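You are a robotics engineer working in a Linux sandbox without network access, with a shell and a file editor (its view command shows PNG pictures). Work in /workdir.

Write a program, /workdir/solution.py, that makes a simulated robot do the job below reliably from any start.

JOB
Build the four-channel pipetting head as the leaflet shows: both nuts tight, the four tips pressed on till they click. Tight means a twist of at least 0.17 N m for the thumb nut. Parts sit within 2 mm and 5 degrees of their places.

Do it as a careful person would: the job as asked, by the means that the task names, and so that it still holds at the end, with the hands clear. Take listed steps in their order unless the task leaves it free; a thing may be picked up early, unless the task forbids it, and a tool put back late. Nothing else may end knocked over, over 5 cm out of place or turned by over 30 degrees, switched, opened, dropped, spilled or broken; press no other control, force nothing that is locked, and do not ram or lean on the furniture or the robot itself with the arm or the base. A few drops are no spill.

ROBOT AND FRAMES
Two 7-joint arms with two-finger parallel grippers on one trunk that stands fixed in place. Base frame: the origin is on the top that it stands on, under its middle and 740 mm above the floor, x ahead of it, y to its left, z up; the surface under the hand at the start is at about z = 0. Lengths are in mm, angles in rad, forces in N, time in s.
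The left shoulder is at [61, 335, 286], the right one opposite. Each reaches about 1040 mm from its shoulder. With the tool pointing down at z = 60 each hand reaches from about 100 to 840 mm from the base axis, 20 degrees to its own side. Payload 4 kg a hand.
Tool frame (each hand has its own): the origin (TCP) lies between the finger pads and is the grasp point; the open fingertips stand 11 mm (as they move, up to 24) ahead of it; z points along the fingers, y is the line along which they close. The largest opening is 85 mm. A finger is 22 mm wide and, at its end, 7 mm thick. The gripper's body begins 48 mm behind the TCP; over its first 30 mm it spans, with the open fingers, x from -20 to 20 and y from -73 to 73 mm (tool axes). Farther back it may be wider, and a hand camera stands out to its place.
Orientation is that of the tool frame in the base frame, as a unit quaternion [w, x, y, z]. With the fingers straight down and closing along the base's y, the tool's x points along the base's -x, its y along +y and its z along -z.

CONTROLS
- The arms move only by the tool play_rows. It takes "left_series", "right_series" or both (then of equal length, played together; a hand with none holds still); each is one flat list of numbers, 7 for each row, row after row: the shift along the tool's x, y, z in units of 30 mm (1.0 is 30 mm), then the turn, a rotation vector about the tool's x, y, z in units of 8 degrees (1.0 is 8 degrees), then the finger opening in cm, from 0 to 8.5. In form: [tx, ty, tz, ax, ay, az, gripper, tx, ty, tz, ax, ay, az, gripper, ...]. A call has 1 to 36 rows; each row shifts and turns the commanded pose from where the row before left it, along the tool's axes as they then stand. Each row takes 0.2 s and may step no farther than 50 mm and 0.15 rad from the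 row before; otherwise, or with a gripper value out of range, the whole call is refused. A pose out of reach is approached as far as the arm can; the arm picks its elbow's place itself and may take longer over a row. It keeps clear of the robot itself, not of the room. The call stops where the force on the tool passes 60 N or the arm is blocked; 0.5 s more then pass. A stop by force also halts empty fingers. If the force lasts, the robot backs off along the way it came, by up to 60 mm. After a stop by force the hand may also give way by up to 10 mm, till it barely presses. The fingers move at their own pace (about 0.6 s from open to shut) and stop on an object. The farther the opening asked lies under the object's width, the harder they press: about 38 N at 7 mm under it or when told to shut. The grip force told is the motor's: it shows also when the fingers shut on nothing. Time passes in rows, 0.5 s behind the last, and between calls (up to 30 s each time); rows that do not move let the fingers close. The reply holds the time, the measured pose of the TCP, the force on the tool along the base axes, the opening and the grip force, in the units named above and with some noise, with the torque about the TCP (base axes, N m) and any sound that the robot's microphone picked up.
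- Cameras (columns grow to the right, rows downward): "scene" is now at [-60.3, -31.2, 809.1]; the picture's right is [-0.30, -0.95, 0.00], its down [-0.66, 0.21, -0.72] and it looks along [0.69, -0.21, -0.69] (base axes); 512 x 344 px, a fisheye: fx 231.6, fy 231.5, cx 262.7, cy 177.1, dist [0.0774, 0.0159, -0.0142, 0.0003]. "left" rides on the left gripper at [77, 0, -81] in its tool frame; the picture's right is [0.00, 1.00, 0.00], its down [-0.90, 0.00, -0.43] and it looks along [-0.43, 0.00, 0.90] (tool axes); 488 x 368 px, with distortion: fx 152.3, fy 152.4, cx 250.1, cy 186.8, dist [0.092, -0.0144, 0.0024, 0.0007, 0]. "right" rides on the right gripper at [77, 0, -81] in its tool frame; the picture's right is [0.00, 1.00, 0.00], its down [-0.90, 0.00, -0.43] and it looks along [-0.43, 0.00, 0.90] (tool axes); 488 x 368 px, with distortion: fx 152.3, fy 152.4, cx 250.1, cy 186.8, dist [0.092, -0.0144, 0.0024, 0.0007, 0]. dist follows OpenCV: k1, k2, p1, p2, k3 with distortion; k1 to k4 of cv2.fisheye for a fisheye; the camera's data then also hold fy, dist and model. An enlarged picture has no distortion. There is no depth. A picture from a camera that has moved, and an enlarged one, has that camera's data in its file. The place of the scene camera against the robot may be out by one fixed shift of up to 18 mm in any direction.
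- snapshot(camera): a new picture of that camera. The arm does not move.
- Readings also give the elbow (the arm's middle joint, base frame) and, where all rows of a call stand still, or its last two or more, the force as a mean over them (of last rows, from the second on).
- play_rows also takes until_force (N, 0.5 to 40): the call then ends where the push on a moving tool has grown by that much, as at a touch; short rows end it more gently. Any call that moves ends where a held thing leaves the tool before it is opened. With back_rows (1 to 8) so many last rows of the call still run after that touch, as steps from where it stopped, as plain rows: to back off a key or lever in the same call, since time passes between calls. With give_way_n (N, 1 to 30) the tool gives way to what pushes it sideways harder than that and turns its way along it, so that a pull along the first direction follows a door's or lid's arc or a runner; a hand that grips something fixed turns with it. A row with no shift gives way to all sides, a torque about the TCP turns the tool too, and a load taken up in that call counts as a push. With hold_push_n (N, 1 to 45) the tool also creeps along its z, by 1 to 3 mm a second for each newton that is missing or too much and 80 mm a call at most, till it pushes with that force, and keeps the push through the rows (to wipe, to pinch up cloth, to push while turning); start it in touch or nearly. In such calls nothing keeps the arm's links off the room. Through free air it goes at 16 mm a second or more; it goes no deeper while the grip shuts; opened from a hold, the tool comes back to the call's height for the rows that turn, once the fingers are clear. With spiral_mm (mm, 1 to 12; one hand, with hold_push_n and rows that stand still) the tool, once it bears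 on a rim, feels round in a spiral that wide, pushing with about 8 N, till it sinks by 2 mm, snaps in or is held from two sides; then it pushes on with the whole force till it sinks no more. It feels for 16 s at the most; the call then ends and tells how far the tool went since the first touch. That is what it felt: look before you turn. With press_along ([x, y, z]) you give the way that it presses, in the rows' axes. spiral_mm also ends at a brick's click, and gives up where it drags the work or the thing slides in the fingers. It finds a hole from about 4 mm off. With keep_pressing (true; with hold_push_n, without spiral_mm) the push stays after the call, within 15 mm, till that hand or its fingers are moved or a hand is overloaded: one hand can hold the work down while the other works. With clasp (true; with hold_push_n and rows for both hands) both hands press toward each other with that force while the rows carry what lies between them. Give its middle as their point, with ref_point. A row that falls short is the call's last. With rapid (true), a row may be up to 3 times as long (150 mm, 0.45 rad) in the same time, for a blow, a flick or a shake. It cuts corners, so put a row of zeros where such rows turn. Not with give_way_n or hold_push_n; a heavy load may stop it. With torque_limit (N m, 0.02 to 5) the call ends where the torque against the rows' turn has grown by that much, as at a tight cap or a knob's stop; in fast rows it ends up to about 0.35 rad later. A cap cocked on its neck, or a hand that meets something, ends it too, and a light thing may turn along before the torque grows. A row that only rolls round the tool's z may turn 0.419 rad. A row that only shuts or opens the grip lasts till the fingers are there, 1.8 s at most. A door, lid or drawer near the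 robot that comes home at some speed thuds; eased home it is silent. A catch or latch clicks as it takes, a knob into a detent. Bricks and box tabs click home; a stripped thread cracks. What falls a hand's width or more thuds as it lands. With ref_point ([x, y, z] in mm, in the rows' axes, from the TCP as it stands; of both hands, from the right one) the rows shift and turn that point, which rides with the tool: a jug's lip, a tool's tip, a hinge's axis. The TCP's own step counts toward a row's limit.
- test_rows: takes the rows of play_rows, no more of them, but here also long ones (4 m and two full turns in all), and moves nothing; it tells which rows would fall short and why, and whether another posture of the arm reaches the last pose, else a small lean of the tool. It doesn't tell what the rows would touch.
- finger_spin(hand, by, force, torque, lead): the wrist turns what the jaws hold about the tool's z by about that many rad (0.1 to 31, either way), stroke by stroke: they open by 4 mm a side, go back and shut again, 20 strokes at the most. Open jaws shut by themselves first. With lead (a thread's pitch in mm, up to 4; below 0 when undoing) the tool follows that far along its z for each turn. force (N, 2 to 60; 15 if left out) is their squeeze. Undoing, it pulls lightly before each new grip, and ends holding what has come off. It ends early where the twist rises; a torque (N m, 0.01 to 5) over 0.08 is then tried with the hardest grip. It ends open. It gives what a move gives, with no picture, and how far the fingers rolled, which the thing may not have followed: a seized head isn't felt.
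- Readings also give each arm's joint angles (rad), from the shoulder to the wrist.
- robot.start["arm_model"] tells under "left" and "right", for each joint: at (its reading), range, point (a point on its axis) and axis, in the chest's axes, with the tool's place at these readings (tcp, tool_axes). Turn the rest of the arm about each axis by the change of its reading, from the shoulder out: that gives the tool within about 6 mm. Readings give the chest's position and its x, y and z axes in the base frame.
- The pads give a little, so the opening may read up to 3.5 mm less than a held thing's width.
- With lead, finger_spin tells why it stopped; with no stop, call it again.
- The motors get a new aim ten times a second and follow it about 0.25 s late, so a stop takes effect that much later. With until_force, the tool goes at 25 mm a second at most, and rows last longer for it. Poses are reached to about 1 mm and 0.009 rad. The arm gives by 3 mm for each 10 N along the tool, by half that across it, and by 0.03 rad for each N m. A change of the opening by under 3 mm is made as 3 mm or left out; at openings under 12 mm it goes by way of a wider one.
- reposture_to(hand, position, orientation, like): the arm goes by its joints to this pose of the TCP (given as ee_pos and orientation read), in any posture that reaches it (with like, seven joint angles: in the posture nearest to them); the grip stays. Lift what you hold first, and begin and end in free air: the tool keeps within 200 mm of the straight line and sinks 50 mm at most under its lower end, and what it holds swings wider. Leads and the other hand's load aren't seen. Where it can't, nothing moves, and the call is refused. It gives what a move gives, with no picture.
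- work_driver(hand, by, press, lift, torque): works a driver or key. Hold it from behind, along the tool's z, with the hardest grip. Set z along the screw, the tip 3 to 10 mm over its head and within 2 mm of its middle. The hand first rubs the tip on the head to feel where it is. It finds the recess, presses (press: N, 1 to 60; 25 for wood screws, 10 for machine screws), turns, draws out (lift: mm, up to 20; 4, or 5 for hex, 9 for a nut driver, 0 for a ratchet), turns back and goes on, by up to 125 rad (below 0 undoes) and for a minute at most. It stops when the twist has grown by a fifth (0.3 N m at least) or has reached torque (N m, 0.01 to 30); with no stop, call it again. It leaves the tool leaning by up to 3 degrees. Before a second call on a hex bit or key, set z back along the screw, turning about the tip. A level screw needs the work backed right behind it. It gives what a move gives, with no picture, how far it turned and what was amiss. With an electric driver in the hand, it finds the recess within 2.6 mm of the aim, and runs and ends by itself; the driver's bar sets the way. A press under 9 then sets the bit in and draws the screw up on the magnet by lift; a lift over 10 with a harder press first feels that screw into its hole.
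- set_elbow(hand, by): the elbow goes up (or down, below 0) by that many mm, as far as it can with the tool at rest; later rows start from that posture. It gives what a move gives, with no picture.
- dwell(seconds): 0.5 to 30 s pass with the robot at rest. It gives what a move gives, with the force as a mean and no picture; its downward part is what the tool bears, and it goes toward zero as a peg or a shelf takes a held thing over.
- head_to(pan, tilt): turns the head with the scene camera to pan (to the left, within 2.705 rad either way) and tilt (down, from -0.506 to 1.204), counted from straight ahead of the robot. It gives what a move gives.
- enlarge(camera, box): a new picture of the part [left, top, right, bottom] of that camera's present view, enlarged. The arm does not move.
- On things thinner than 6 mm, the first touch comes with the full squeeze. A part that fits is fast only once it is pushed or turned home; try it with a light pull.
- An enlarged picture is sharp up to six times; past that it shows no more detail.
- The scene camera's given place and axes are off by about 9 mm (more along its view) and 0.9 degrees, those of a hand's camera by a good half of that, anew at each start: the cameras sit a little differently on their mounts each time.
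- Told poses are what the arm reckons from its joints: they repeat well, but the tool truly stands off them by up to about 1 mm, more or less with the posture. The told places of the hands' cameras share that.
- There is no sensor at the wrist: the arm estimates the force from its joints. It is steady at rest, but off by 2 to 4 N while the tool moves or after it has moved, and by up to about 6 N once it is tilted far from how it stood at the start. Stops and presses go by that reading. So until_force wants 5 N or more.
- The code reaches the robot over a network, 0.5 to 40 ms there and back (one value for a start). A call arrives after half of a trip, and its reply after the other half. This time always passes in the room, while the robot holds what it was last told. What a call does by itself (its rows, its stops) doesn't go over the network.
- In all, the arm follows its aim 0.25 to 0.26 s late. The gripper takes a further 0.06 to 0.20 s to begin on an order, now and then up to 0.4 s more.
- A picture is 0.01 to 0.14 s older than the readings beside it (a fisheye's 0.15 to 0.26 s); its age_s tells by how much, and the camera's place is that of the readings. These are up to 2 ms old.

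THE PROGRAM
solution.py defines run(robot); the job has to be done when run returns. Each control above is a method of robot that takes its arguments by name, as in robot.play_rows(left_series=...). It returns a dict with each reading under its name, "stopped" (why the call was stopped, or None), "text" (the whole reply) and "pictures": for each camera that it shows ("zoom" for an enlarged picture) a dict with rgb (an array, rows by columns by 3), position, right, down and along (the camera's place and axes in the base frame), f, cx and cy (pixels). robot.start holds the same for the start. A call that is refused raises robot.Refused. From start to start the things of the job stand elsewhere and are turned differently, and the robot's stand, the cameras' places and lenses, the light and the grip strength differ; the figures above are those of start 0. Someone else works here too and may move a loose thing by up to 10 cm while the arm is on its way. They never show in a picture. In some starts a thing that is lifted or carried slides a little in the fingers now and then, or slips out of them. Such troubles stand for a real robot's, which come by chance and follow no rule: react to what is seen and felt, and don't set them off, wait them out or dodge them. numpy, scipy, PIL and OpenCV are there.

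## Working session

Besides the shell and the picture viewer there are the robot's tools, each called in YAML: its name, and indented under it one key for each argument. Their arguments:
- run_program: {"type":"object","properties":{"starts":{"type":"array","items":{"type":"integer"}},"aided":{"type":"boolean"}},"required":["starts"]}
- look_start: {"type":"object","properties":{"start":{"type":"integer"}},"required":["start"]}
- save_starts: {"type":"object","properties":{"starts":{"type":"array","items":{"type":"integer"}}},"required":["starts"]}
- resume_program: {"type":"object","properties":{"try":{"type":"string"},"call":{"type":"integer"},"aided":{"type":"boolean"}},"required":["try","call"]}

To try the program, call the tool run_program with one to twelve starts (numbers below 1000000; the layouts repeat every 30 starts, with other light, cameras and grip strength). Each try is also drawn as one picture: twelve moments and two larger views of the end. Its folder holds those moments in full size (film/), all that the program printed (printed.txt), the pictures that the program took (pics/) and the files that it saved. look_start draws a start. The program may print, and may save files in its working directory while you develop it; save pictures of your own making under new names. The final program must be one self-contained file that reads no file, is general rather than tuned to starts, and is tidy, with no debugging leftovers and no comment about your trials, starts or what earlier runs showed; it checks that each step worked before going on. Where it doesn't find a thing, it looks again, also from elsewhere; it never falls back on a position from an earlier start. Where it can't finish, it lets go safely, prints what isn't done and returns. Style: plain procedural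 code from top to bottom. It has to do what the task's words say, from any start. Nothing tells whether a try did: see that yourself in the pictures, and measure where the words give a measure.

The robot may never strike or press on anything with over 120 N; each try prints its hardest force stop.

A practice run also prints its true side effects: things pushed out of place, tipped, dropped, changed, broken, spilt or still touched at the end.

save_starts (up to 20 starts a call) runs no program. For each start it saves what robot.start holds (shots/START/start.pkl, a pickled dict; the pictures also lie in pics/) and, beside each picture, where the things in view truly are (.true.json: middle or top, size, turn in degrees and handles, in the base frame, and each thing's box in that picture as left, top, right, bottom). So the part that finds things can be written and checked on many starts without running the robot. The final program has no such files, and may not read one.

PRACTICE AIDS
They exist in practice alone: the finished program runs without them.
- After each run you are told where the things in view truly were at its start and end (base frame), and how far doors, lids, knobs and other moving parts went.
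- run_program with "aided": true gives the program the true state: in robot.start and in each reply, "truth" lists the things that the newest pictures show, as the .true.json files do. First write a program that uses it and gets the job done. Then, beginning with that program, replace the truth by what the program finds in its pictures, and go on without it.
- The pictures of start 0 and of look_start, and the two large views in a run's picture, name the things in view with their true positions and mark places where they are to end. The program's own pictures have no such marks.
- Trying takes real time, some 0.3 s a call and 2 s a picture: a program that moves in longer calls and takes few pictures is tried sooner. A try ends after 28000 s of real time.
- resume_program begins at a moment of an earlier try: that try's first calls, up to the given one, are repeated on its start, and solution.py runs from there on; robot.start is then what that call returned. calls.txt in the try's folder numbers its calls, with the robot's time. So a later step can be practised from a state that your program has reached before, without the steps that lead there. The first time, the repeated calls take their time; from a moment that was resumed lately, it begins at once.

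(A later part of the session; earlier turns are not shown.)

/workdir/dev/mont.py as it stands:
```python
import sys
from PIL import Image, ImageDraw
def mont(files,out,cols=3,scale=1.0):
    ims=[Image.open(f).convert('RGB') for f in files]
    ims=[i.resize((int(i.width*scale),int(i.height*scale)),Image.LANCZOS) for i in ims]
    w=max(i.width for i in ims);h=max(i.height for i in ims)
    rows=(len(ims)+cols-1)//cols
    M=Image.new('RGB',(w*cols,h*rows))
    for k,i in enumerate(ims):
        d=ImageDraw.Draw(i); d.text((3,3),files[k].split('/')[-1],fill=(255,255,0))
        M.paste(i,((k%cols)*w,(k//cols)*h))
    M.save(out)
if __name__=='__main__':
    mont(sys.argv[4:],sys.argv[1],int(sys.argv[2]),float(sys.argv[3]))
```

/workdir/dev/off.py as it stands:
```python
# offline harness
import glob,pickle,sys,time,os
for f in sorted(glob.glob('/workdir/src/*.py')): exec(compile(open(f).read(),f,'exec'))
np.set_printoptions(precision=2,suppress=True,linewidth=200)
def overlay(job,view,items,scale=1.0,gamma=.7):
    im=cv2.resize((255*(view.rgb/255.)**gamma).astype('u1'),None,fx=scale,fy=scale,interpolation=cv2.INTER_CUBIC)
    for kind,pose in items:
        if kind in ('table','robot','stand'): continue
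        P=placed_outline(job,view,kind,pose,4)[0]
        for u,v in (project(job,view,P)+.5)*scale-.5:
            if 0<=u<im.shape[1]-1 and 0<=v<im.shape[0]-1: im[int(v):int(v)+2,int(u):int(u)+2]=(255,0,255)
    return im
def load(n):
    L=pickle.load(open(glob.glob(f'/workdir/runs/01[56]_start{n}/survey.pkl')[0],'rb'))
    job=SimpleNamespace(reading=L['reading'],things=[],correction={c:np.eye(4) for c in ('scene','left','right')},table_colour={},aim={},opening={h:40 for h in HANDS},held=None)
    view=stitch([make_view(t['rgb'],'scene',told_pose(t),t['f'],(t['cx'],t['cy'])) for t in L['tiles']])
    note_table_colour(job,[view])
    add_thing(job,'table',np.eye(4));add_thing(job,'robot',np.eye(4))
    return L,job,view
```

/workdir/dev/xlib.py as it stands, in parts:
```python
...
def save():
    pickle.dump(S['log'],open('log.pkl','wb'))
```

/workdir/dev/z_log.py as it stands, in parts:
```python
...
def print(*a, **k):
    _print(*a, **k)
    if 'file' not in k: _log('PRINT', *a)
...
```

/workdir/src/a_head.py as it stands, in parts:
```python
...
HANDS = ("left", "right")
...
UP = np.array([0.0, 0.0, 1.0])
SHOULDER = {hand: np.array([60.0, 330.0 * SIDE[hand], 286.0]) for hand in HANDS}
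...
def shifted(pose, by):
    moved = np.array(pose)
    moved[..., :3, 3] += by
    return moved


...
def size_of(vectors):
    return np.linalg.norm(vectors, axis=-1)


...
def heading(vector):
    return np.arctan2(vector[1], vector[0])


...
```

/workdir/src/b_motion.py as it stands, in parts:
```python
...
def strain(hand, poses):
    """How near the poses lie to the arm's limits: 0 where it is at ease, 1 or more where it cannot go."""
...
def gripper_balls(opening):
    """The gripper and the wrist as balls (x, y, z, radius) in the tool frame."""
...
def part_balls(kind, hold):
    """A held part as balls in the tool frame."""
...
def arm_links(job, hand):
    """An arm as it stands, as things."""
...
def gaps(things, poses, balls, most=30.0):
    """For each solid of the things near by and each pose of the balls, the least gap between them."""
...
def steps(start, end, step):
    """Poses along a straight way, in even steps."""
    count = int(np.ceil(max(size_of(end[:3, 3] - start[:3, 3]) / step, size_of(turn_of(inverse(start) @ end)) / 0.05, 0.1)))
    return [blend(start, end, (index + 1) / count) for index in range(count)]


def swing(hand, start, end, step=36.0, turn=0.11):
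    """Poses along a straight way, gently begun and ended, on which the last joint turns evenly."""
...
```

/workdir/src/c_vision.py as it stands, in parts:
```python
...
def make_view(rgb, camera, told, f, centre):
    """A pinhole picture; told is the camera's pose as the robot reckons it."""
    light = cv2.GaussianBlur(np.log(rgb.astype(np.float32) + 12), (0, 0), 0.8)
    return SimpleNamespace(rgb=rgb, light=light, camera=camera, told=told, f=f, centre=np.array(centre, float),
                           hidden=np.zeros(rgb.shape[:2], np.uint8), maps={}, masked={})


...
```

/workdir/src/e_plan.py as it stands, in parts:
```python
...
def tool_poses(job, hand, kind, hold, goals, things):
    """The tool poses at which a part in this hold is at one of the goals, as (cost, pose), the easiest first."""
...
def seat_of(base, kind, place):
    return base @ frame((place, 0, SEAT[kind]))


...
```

run_program:
  starts: [0,7,47]
  aided: true

```text
start 0: the program ran to its end; ended at 633 s after 442 calls; force stops 0; side effects: none; picture: runs/017_start0/film.png
truly, at the start (base frame, mm): piston middle [291.0, 253.0, 46.0], turned 83.0 degrees; seal ring middle [282.0, 45.0, 8.0], turned -56.0 degrees; cylinder middle [255.0, -422.0, 32.0], turned -51.0 degrees; piston middle [286.0, 211.0, 46.0], turned 83.0 degrees; seal ring middle [447.0, -59.0, 5.0], turned 108.0 degrees; cylinder middle [418.0, -157.0, 32.0], turned -79.0 degrees; piston middle [281.0, 169.0, 46.0], turned 83.0 degrees; cylinder middle [228.0, -55.0, 32.0], turned -164.0 degrees; piston middle [276.0, 128.0, 46.0], turned 83.0 degrees; seal ring middle [484.0, 47.0, 5.0], turned -108.0 degrees; cylinder middle [456.0, -173.0, 32.0], turned -114.0 degrees; guide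 plate middle [469.0, 223.0, 18.0], turned -128.0 degrees; clamp plate middle [516.0, 186.0, 18.0], turned -128.0 degrees; pipette tip middle [341.0, -235.0, 54.0], turned 95.0 degrees; pipette tip middle [345.0, -277.0, 54.0], turned 95.0 degrees; pipette tip middle [349.0, -319.0, 54.0], turned 95.0 degrees
truly, at the end (base frame, mm): piston middle [434.0, 37.0, 6.0], turned 174.0 degrees; seal ring middle [282.0, 45.0, 8.0], turned -56.0 degrees; cylinder middle [255.0, -422.0, 32.0], turned -51.0 degrees; piston middle [330.0, -58.0, 62.0], turned 169.0 degrees; seal ring middle [206.0, -121.0, 5.0], turned 108.0 degrees; cylinder middle [418.0, -157.0, 32.0], turned -79.0 degrees; piston middle [330.0, -4.0, 62.0], turned 102.0 degrees; seal ring middle [161.0, 266.0, 5.0], turned 165.0 degrees; cylinder middle [228.0, -55.0, 32.0], turned -164.0 degrees; piston middle [330.0, -31.0, 62.0], turned 78.0 degrees; seal ring middle [456.0, -96.0, 5.0], turned -112.0 degrees; cylinder middle [456.0, -173.0, 32.0], turned -114.0 degrees; guide plate middle [469.0, 223.0, 18.0], turned -128.0 degrees; clamp plate middle [516.0, 186.0, 18.0], turned -128.0 degrees; pipette tip middle [341.0, -235.0, 54.0], turned 95.0 degrees; pipette tip middle [345.0, -277.0, 54.0], turned 95.0 degrees
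Trying again: the piston cannot be put there as it is held.
Trying again: the piston does not go in.
Trying again: the left hand did not get to [333. -68. 103.] (out of reach).
Trying again: the left hand did not get to [434.  22.  94.] (out of reach).
Trying again: the piston is not where it was.
Stopped: a piston could not be fitted. Not done: piston, guide plate, seal ring, seal ring, seal ring, seal ring, cylinder, cylinder, cylinder, cylinder, clamp plate, thumb nut, thumb nut, tip, tip, tip, tip

start 7: the program ran to its end; ended at 339 s after 219 calls; force stops 0; side effects: ph piston0 is still touched; picture: runs/017_start7/film.png
truly, at the start (base frame, mm): cylinder middle [331.0, -212.0, 32.0], turned 43.0 degrees; piston middle [163.0, 45.0, 46.0], turned 78.0 degrees; seal ring middle [376.0, -38.0, 5.0], turned 83.0 degrees; cylinder middle [373.0, -212.0, 32.0], turned -128.0 degrees; piston middle [154.0, 4.0, 46.0], turned 78.0 degrees; cylinder middle [282.0, -104.0, 32.0], turned 147.0 degrees; piston middle [145.0, -37.0, 46.0], turned 78.0 degrees; seal ring middle [322.0, -143.0, 5.0], turned 130.0 degrees; cylinder middle [375.0, -328.0, 32.0], turned -80.0 degrees; guide plate middle [304.0, 87.0, 18.0], turned -55.0 degrees; clamp plate middle [354.0, 121.0, 18.0], turned -55.0 degrees; pipette tip middle [272.0, -356.0, 54.0], turned 77.0 degrees; pipette tip middle [262.0, -396.0, 54.0], turned 77.0 degrees; pipette tip middle [252.0, -437.0, 54.0], turned 77.0 degrees; pipette tip middle [242.0, -478.0, 54.0], turned 77.0 degrees; thumb nut middle [329.0, -47.0, 7.0], turned 70.0 degrees
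truly, at the end (base frame, mm): piston middle [230.0, -184.0, 71.0], turned 67.0 degrees; seal ring middle [97.0, 207.0, 5.0], turned -160.0 degrees; cylinder middle [331.0, -212.0, 32.0], turned 43.0 degrees; piston middle [230.0, -158.0, 62.0], turned 79.0 degrees; seal ring middle [376.0, -38.0, 5.0], turned 83.0 degrees; cylinder middle [373.0, -212.0, 32.0], turned -128.0 degrees; piston middle [230.0, -132.0, 62.0], turned 45.0 degrees; cylinder middle [282.0, -104.0, 32.0], turned 147.0 degrees; piston middle [230.0, -105.0, 62.0], turned 12.0 degrees; seal ring middle [322.0, -143.0, 5.0], turned 130.0 degrees; cylinder middle [375.0, -328.0, 32.0], turned -80.0 degrees; guide plate middle [304.0, 87.0, 18.0], turned -55.0 degrees; clamp plate middle [354.0, 121.0, 18.0], turned -55.0 degrees; pipette tip middle [272.0, -356.0, 54.0], turned 77.0 degrees; pipette tip middle [262.0, -396.0, 54.0], turned 77.0 degrees; pipette tip middle [252.0, -437.0, 54.0], turned 77.0 degrees
Trying again: the piston cannot be put there as it is held.
Trying again: the piston cannot be put there as it is held.
Trying again: the left hand did not get to [ 227. -199.  106.] (out of reach).
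Trying again: the piston cannot be put there as it is held.
Trying again: the piston cannot be put there as it is held.
Trying again: the piston cannot be put there as it is held.
Trying again: the piston cannot be put there as it is held.
Trying again: the piston cannot be put there as it is held.
Trying again: the piston cannot be put there as it is held.
Trying again: the piston cannot be put there as it is held.
Trying again: the piston cannot be put there as it is held.
Trying again: the piston cannot be put there as it is held.
Stopped: a piston could not be found. Not done: piston, guide plate, seal ring, seal ring, seal ring, seal ring, cylinder, cylinder, cylinder, cylinder, clamp plate, thumb nut, thumb nut, tip, tip, tip, tip

start 47: the program ran to its end; ended at 20 s after 21 calls; force stops 0; side effects: none; picture: runs/017_start47/film.png
truly, at the start (base frame, mm): cylinder middle [216.0, -141.0, 32.0], turned 84.0 degrees; seal ring middle [336.0, -55.0, 5.0], turned -100.0 degrees; cylinder middle [634.0, -352.0, 32.0], turned 153.0 degrees; cylinder middle [600.0, -231.0, 32.0], turned 121.0 degrees; piston middle [212.0, 17.0, 46.0], turned 140.0 degrees; seal ring middle [307.0, 6.0, 5.0], turned 97.0 degrees; cylinder middle [294.0, -405.0, 8.0], turned 146.0 degrees; guide plate middle [269.0, 138.0, 18.0], turned -55.0 degrees; clamp plate middle [318.0, 173.0, 18.0], turned -55.0 degrees; pipette tip middle [330.0, -292.0, 54.0], turned 146.0 degrees; pipette tip middle [365.0, -315.0, 54.0], turned 146.0 degrees; pipette tip middle [400.0, -338.0, 54.0], turned 146.0 degrees; pipette tip middle [435.0, -362.0, 54.0], turned 146.0 degrees; thumb nut middle [173.0, -233.0, 7.0], turned -113.0 degrees; leaflet middle [621.0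, -8.0, 133.0], turned -45.0 degrees; peg board middle [369.0, -347.0, 12.0], turned -34.0 degrees
truly, at the end (base frame, mm): seal ring middle [336.0, -55.0, 5.0], turned -100.0 degrees; cylinder middle [634.0, -352.0, 32.0], turned 153.0 degrees; cylinder middle [600.0, -231.0, 32.0], turned 121.0 degrees; piston middle [212.0, 17.0, 46.0], turned 140.0 degrees; seal ring middle [307.0, 6.0, 5.0], turned 97.0 degrees; cylinder middle [294.0, -405.0, 8.0], turned 146.0 degrees; guide plate middle [269.0, 138.0, 18.0], turned -55.0 degrees; clamp plate middle [318.0, 173.0, 18.0], turned -55.0 degrees; pipette tip middle [330.0, -292.0, 54.0], turned 146.0 degrees; pipette tip middle [365.0, -315.0, 54.0], turned 146.0 degrees; pipette tip middle [400.0, -338.0, 54.0], turned 146.0 degrees; pipette tip middle [435.0, -362.0, 54.0], turned 146.0 degrees; thumb nut middle [112.0, -135.0, 7.0], turned 26.0 degrees
Stopped: the left hand has no free way to [ 322. -156.  250.]. Not done: piston, piston, piston, piston, guide plate, seal ring, seal ring, seal ring, seal ring, cylinder, cylinder, cylinder, cylinder, clamp plate, thumb nut, thumb nut, tip, tip, tip, tip
```

```bash
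cd /workdir && cut -c1-230 runs/017_start0/log.txt | head -70; echo; cut -c1-230 runs/017_start47/log.txt
```

```text
   1.1 c2     reposture_to left clock: 9.1 [-0.017, -0.342, -0.009, 1.7, -0.003, 1.262, 0.009] [380.3, 329.6, 480.1] [0.02, -0.24, 0.05]
  10.6 c4     reposture_to right clock: 18.8 [-0.012, -0.342, 0.0, 1.702, -0.009, 1.262, 0.014] [380.2, -330.5, 479.7] [-0.38, -0.11, -0.28]
  45.8 c29 calib left 0.82 [329.6 -43.1   0. ] -1.5751 [  0.83   2.56 -10.41] [-2.76 -3.68 -2.03] 001_calib.jpg
  58.3 c35     set_elbow right clock: 59.9 [0.389, 0.379, -0.543, 1.785, 0.227, 1.044, -0.927] [340.8, -45.4, 210.0] [-0.22, 0.07, -0.07]
  64.0 c38     set_elbow right clock: 65.8 [0.487, 0.304, -0.4, 1.717, 0.129, 1.141, 0.572] [340.4, -43.7, 249.5] [-0.37, 0.1, -0.09]
  69.7 c40 calib right 0.82 [331.93 -44.31   0.  ] -1.5679 [1.73 0.43 0.15] [-5.41  9.64  3.26] 002_calib.jpg
  76.2 c56 update scene gone [] missing [] 003_upd.jpg
 106.4 c61     set_elbow right clock: 108.5 [1.0, 0.635, -0.171, 1.318, 0.11, 1.197, -0.312] [304.8, 149.6, 201.6] [-0.24, 0.13, -0.19]
 110.7 c63 locate piston right 0.59 [286.65 211.37   3.69] tilt 0.00 moved [ 0.35 -0.61 -0.31] TRUE d=[ 0.65  0.37 -0.81] tilt 0 004_loc.jpg
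 110.7 c64 grasp piston right hold [ 0.   0.  82.2] lean -0.00 tilt 0.00 roll -0.31 strain 0.00
 115.0 c66   feel 9 off [-0.45  0.43  0.41] F [-0.6, 2.2, 0.1] 
 116.4 c68   held 2.5 0.46 d [0.17 0.98 0.08] dlean 0.007 open 8.0 TRUE d=[ 0.27  0.7  -0.81] tilt 0 005_held.jpg
 118.2 c69 PRINT Trying again: the piston cannot be put there as it is held.
 124.5 c73   held 1.0 0.56 d [-0.76 -0.08  0.46] dlean -0.000 open 8.0 TRUE d=[ 0.96  0.73 -0.31] tilt 0 006_held.jpg
 127.6 c75   feel 8 off [-0.41  0.47  0.09] F [0.9, 1.0, -0.5] foot -0.6
 131.2 c77 set_down piston [430.39   6.81   0.01] 0.00
 136.3 c83 locate piston right 0.61 [281.97 169.85   4.39] tilt 0.00 moved [0.38 0.18 0.39] TRUE d=[ 0.97  0.85 -0.11] tilt 0 007_loc.jpg
 136.3 c84 grasp piston right hold [ 0.   0.  82.2] lean -0.00 tilt 0.00 roll -0.29 strain 0.00
 140.7 c86   feel 9 off [-0.27  0.55  0.51] F [-0.3, 1.8, 0.8] 
 142.0 c88   held 2.5 0.41 d [0.05 0.92 0.46] dlean 0.005 open 7.6 TRUE d=[ 0.45  1.3  -0.11] tilt 0 008_held.jpg
 149.1 c92   held 1.0 0.51 d [-0.23 -0.25 -1.58] dlean -0.014 open 7.6 TRUE d=[ 1.27  1.11 -0.31] tilt 0 009_held.jpg
 149.1 c92   SLID [-0.23 -0.   -1.59] -0.014
 150.5 c94     play_rows stopped: stopped in row 6 (right hand): the force on the tool changed by as much as was asked; the commanded pose now lies on the row's line, as far along as the tool got
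 152.6 c94   feel 9 off [-0.62  0.44  4.38] F [-0.2, 1.2, 0.8] foot 21.9
 156.2 c97 seated piston 0.60 [-0.04 -0.42  0.06] TRUE d=[ 1.82  0.19 -0.5 ] tilt 0 010_seat.jpg real 301
 161.9 c101     set_elbow left clock: 163.7 [0.639, -0.389, 0.328, 1.709, 0.279, 1.307, -0.307] [379.6, 330.1, 479.6] [-0.03, -0.04, -0.07]
 169.4 c105 locate piston left 0.65 [289.78 253.74   5.61] tilt 0.00 moved [-2.31  0.5   1.61] TRUE d=[-1.22  0.74  1.11] tilt 0 011_loc.jpg
 169.4 c106 grasp piston left hold [ 0.   0.  82.2] lean -0.00 tilt 0.00 roll 0.40 strain 0.82
 173.8 c108   feel 9 off [ 0.42 -0.24 -0.01] F [0.5, 2.1, 0.5] 
 175.1 c110   held 2.5 0.40 d [-0.04 -0.86  0.34] dlean 0.001 open 8.0 TRUE d=[-1.18  0.29  1.11] tilt 0 012_held.jpg
 184.2 c114   held 1.0 0.49 d [-1.02  1.47 -1.35] dlean -0.012 open 8.0 TRUE d=[-0.12  1.53  1.81] tilt 0 013_held.jpg
 184.2 c114   SLID [-1.01 -0.   -1.35] -0.012
 185.5 c116     play_rows stopped: stopped in row 6 (left hand): the force on the tool changed by as much as was asked; the commanded pose now lies on the row's line, as far along as the tool got
 187.6 c116   feel 9 off [ 0.04 -0.55  5.15] F [1.7, 2.0, -0.7] foot 22.7
 189.3 c118   held 1.0 0.52 d [-0.82  0.09  0.48] dlean -0.008 open 8.0 TRUE d=[-0.07  0.9   2.75] tilt 1 014_held.jpg
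 190.3 c120     play_rows stopped: stopped in row 6 (left hand): the force on the tool changed by as much as was asked; the commanded pose now lies on the row's line, as far along as the tool got
 192.3 c120   feel 9 off [ 0.74 -0.15  5.35] F [0.0, 1.6, -0.7] foot 22.9
 194.0 c122   held 1.0 0.51 d [-1.11 -0.3   0.08] dlean -0.012 open 8.0 TRUE d=[-0.27  1.    2.25] tilt 0 015_held.jpg
 194.0 c122   SLID [-1.1   0.    0.08] -0.012
 195.0 c124     play_rows stopped: stopped in row 6 (left hand): the force on the tool changed by as much as was asked; the commanded pose now lies on the row's line, as far along as the tool got
 196.9 c124   feel 9 off [-0.82 -0.06  5.05] F [1.2, 2.4, 0.9] foot 22.5
 198.7 c126   held 1.0 0.51 d [-0.34 -0.12  0.79] dlean -0.001 open 8.0 TRUE d=[-0.28  2.11  2.25] tilt 0 016_held.jpg
 199.7 c128     play_rows stopped: stopped in row 6 (left hand): the force on the tool changed by as much as was asked; the commanded pose now lies on the row's line, as far along as the tool got
 201.7 c128   feel 9 off [ 0.02 -0.43  5.25] F [0.6, 0.2, 0.8] foot 22.7
 203.4 c130   held 1.0 0.51 d [-0.46  0.11  0.62] dlean 0.001 open 8.0 TRUE d=[0.22 1.61 2.25] tilt 1 017_held.jpg
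 204.4 c132     play_rows stopped: stopped in row 6 (left hand): the force on the tool changed by as much as was asked; the commanded pose now lies on the row's line, as far along as the tool got
 206.3 c132   feel 9 off [ 0.98 -0.4   5.05] F [0.4, 1.8, 0.9] foot 22.5
 208.1 c134   held 1.0 0.54 d [-0.02  0.35 -0.3 ] dlean -0.005 open 7.6 TRUE d=[-0.12  1.91  2.55] tilt 0 018_held.jpg
 209.1 c136     play_rows stopped: stopped in row 6 (left hand): the force on the tool changed by as much as was asked; the commanded pose now lies on the row's line, as far along as the tool got
 211.1 c136   feel 9 off [0.51 0.5  5.15] F [0.4, 0.9, 0.8] foot 22.6
 212.8 c138   held 1.0 0.55 d [-0.66 -0.07  0.56] dlean -0.005 open 7.6 TRUE d=[-0.69  1.51  2.45] tilt 0 019_held.jpg
 213.8 c140     play_rows stopped: stopped in row 6 (left hand): the force on the tool changed by as much as was asked; the commanded pose now lies on the row's line, as far along as the tool got
 215.7 c140   feel 9 off [ 0.27 -0.63  5.35] F [0.1, 0.8, 0.9] foot 22.8
 217.5 c142   held 1.0 0.53 d [-0.15  0.25 -1.25] dlean 0.014 open 8.0 TRUE d=[0.35 0.74 2.54] tilt 1 020_held.jpg
 217.5 c142   SLID [-0.15 -0.   -1.25] 0.014
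 218.5 c144     play_rows stopped: stopped in row 6 (left hand): the force on the tool changed by as much as was asked; the commanded pose now lies on the row's line, as far along as the tool got
 220.4 c144   feel 9 off [-0.19 -0.33  6.41] F [-0.2, 1.3, 0.8] foot 23.9
 222.1 c146   held 1.0 0.51 d [-0.07 -0.27 -0.09] dlean 0.004 open 8.0 TRUE d=[0.   1.83 3.31] tilt 2 021_held.jpg
 223.1 c148     play_rows stopped: stopped in row 3 (left hand): the force on the tool changed by as much as was asked; the commanded pose now lies on the row's line, as far along as the tool got
 224.3 c148   feel 9 off [ 0.56  0.05 16.41] F [0.1, 2.0, -0.3] foot 33.9
 225.6 c150   held 1.0 0.46 d [-0.88 -0.08 -1.92] dlean -0.028 open 7.6 TRUE d=[-0.2   1.53  4.21] tilt 3 022_held.jpg
 225.6 c150   SLID [-0.87 -0.   -1.92] -0.028
 226.6 c152     play_rows stopped: stopped in row 3 (left hand): the force on the tool changed by as much as was asked; the commanded pose now lies on the row's line, as far along as the tool got
 227.8 c152   feel 9 off [-0.35  0.01 18.07] F [0.8, 1.5, 0.2] foot 35.6
 229.1 c154   held 1.0 0.48 d [-0.64 -0.07 -0.09] dlean 0.002 open 7.6 TRUE d=[0.27 0.65 5.18] tilt 3 023_held.jpg
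 229.1 c154   SLID [-0.64 -0.   -0.09] 0.002
 230.1 c156     play_rows stopped: stopped in row 3 (left hand): the force on the tool changed by as much as was asked; the commanded pose now lies on the row's line, as far along as the tool got
 231.3 c156   feel 9 off [-0.05 -0.12 18.24] F [0.6, 1.4, 0.7] foot 35.7
 232.6 c158   held 1.0 0.44 d [-1.13 -0.07 -1.08] dlean -0.006 open 7.6 TRUE d=[-0.55  0.48  5.24] tilt 5 024_held.jpg
 232.6 c158   SLID [-1.13 -0.   -1.08] -0.006

   1.3 c2     reposture_to left clock: 9.2 [-0.016, -0.342, -0.007, 1.7, -0.005, 1.264, 0.016] [379.6, 329.7, 480.0] [0.0, -0.08, 0.1]
  10.4 c4     reposture_to right clock: 18.5 [-0.01, -0.346, 0.0, 1.703, -0.007, 1.257, 0.014] [380.4, -330.0, 480.1] [0.01, -0.27, -0.13]
  19.8 c21 PRINT Stopped: the left hand has no free way to [ 322. -156.  250.]. Not done: piston, piston, piston, piston, guide plate, seal ring, seal ring, seal ring, seal ring, cylinder, cylinder, cylinder, cylinder, clamp plate
```

```bash
cd /workdir && cat >> dev/off.py <<'E'
def undump(path):
    D=pickle.load(open(glob.glob(path)[0],'rb')); job=SimpleNamespace(**D['job'],reading=D['reading'])
    for v in D.get('views',[]): v.light=make_view(v.rgb,v.camera,v.told,v.f,v.centre).light
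    return job,D
E
cat > /tmp/g.py <<'E'
exec(open('/workdir/dev/off.py').read())
job,D=undump('/workdir/runs/017_start0/dbg/005_held.pkl')
h=job.held;hand=h.hand;job.aim[hand]=shifted(job.aim[hand],25*UP)
seat=seat_of(job.base[hand],'piston',-40.5)
ch=tool_poses(job,hand,'piston',h.hold,[(0,seat)],job.things);print(len(ch),[round(c,2) for c,_ in ch[:5]])
goal=shifted(ch[0][1],22*UP);start=job.aim[hand]
balls=np.vstack([gripper_balls(job.opening[hand]),part_balls(h.kind,h.hold)]);things=job.things+arm_links(job,'left')
for height in (120,200,300):
    c=[shifted(p,max(0,height-p[2,3])*UP) for p in (start,goal)]
    ac=np.array([c[0],*swing(hand,*c,12,.07)]);print(height,strain(hand,ac).max(),gaps(things,ac,balls).min(axis=0))
    for lo,hi in ((start,c[0]),(goal,c[1])): print(gaps(things,np.array([lo,*steps(lo,hi,8.)]),balls).min(axis=0))
E
python3 /tmp/g.py; python3 dev/mont.py pics/m.jpg 2 0.9 runs/017_start0/dbg/00{4,5,6}*.jpg runs/017_start0/dbg/011*.jpg; ls runs/017_start47/pics | head -30 | tr '\n' ' '
```

```text
18 [np.float64(0.07), np.float64(0.07), np.float64(0.09), np.float64(0.1), np.float64(0.11)]
120 0.0 [ 6.09  6.19 10.37  5.81  1.05  4.61 13.25 13.93 14.99 19.13 21.64 23.15 23.28 13.5   5.16 -0.99 -8.35 -6.47  2.    4.78  4.94  5.  ]
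[-3.02  1.54  6.09]
[5. 5.]
200 0.08194950799731941 [-2.5   1.19 10.65 20.36 24.15 25.25 29.27 30.   30.   30.   30.   30.   30.   29.91 18.71  7.76 -1.97 -2.95  6.35 17.22 23.92 26.72]
[-3.02  4.41 11.83 14.92 12.72 10.58  8.5   6.49  4.54  2.67  0.87 -0.86 -2.5 ]
[ 5.   12.51 20.02 20.99 20.99 20.99 21.43 24.08 26.72 26.72 26.72]
300 0.5039458247379628 [-15.51 -11.1   -1.24   5.61  13.1   21.12  29.58  30.    30.    30.    30.    30.    30.    30.    30.    30.    30.    30.    30.    30.    30.    30.  ]
[ -3.02   4.86  12.74  14.51  12.19   9.94   7.76   5.65   3.62   1.67  -0.2   -1.97  -3.66  -5.25  -6.74  -8.13  -9.41 -10.58 -11.64 -12.59 -13.42 -14.13 -14.72 -15.18 -15.51]
[ 5.   12.96 20.92 20.99 20.99 20.99 22.12 25.77 26.72 26.72 26.72 26.72 26.72 26.95 28.77 30.   30.   30.   30.   30.   30.   30.   30.  ]
000_left.json 000_left.png 000_right.json 000_right.png 000_scene.json 000_scene.png 008_scene.json 008_scene.png 009_zoom.json 009_zoom.png 010_zoom.json 010_zoom.png 011_zoom.json 011_zoom.png 012_zoom.json 012_zoom.png 013_zoom.json 013_zoom.png 014_zoom.json 014_zoom.png 015_zoom.json 015_zoom.png 016_zoom.json 016_zoom.png 017_zoom.json 017_zoom.png 018_zoom.json 018_zoom.png 019_zoom.json 019_zoom.png 
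```

```bash
cd /workdir && cat > /tmp/g.py <<'E'
exec(open('/workdir/dev/off.py').read())
for n in range(20):
    S=pickle.load(open(f'/workdir/shots/{n}/start.pkl','rb'))
    o=[]
    for h in HANDS:
        p=np.array(S[h+'_ee_pos']);d=p-SHOULDER[h]
        o+=[p.round(),'az %.2f r %.0f'%(heading(d),size_of(d[:2])),np.array(S[h+'_joint angles']).round(1)]
    print(n,*o)
E
python3 /tmp/g.py; python3 -c "
from PIL import Image
im=Image.open('/workdir/runs/017_start47/film.png');print(im.size);im.convert('RGB').save('/workdir/pics/m.jpg')"
```

```text
0 [439. 136. 338.] az -0.47 r 426 [ 0.1  0.3 -0.5  1.4  0.2  1.4  2.5] [ 493. -231.  305.] az 0.23 r 444 [-0.4  0.5 -1.   1.4  0.4  1.4  2.5]
1 [511. 364. 313.] az 0.08 r 452 [-0.8  0.7 -1.4  1.4  0.7  1.6  2.6] [366. -86. 360.] az 0.67 r 391 [ 0.4  0.2 -0.3  1.5  0.1  1.5  2.4]
2 [455.  64. 362.] az -0.59 r 476 [ 0.2  0.5 -0.8  1.2  0.3  1.6  2.3] [ 511. -404.  315.] az -0.16 r 457 [ 0.5  0.5  1.1  1.4 -0.5  1.5 -2.6]
3 [304. 222. 407.] az -0.42 r 266 [ 0.9 -0.1  0.4  1.7  0.1  1.6  2.6] [ 433. -155.  353.] az 0.44 r 412 [-0.1  0.3 -0.8  1.4  0.2  1.5  2.5]
4 [435. 149. 342.] az -0.45 r 416 [-0.1  0.4 -0.8  1.4  0.3  1.5  2.4] [ 339. -165.  408.] az 0.54 r 324 [ 0.3  0.  -0.2  1.5  0.   1.6  2.6]
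5 [439. 321. 363.] az -0.02 r 379 [ 2.2 -0.7  1.4  1.5  0.7  1.7  2.4] [374. -43. 410.] az 0.74 r 425 [ 0.8  0.3  0.   1.2 -0.   1.7  2.4]
6 [348. 142. 407.] az -0.58 r 344 [ 0.2  0.1 -0.4  1.5  0.   1.6  2.5] [ 492. -232.  308.] az 0.22 r 443 [-0.4  0.5 -1.   1.4  0.4  1.4  2.5]
7 [537.  84. 326.] az -0.48 r 536 [ 0.2  0.6 -0.5  1.   0.3  1.6  2.5] [ 396. -419.  363.] az -0.26 r 348 [ 0.8  0.1  1.3  1.6 -0.1  1.5 -2.7]
8 [440. 321. 375.] az -0.02 r 380 [-0.9  0.4 -1.3  1.4  0.4  1.6  2.7] [366. -86. 364.] az 0.67 r 391 [ 0.4  0.2 -0.3  1.5  0.1  1.5  2.4]
9 [460.   8. 390.] az -0.68 r 513 [ 0.6  0.5 -0.1  0.9  0.   1.7  2.4] [ 300. -227.  409.] az 0.40 r 261 [ 1.3 -0.2  0.7  1.7  0.1  1.6  2.5]
10 [368.  79. 352.] az -0.68 r 397 [ 0.4  0.2 -0.3  1.5  0.1  1.5  2.4] [ 371. -273.  389.] az 0.18 r 316 [ 2.  -0.5  1.2  1.6  0.4  1.7  2.4]
11 [413. 203. 358.] az -0.35 r 375 [ 0.   0.2 -0.4  1.5  0.1  1.5  2.7] [ 427. -169.  336.] az 0.41 r 401 [-0.2  0.3 -0.9  1.5  0.2  1.4  2.5]
12 [365.  88. 339.] az -0.67 r 390 [ 0.4  0.2 -0.3  1.5  0.1  1.4  2.4] [ 453. -300.  322.] az 0.08 r 394 [-0.8  0.5 -1.4  1.5  0.5  1.5  2.5]
13 [337. 168. 390.] az -0.53 r 321 [ 0.3  0.  -0.2  1.6  0.   1.6  2.6] [ 432. -158.  317.] az 0.43 r 410 [-0.1  0.3 -0.7  1.5  0.2  1.4  2.5]
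14 [368.  79. 391.] az -0.68 r 397 [ 0.5  0.2 -0.3  1.4  0.1  1.6  2.4] [ 410. -209.  379.] az 0.33 r 370 [-0.5  0.3 -1.2  1.5  0.3  1.6  2.5]
15 [504. 374. 339.] az 0.10 r 446 [ 0.6  0.4  1.1  1.4 -0.4  1.5 -2.7] [372. -60. 401.] az 0.71 r 412 [ 0.7  0.2 -0.   1.3  0.   1.6  2.4]
16 [360. 286. 386.] az -0.15 r 303 [ 2.  -0.6  1.1  1.7  0.5  1.7  2.2] [374. -47. 389.] az 0.73 r 422 [ 0.7  0.3 -0.   1.3  0.   1.6  2.4]
17 [457.  54. 383.] az -0.61 r 483 [ 0.5  0.4 -0.2  1.1  0.1  1.6  2.5] [ 332. -317.  368.] az 0.05 r 273 [ 1.8 -0.6  1.   1.8  0.5  1.7  2.3]
18 [325. 189. 408.] az -0.49 r 300 [ 0.6 -0.   0.1  1.6  0.   1.6  2.7] [ 353. -131.  397.] az 0.60 r 354 [ 0.2  0.1 -0.5  1.5  0.1  1.6  2.5]
19 [372. 269. 319.] az -0.19 r 318 [ 2.1 -0.6  1.3  1.8  0.5  1.5  2.2] [373. -48. 316.] az 0.73 r 421 [ 0.6  0.3 -0.2  1.5  0.   1.4  2.4]
(1280, 1000)
```

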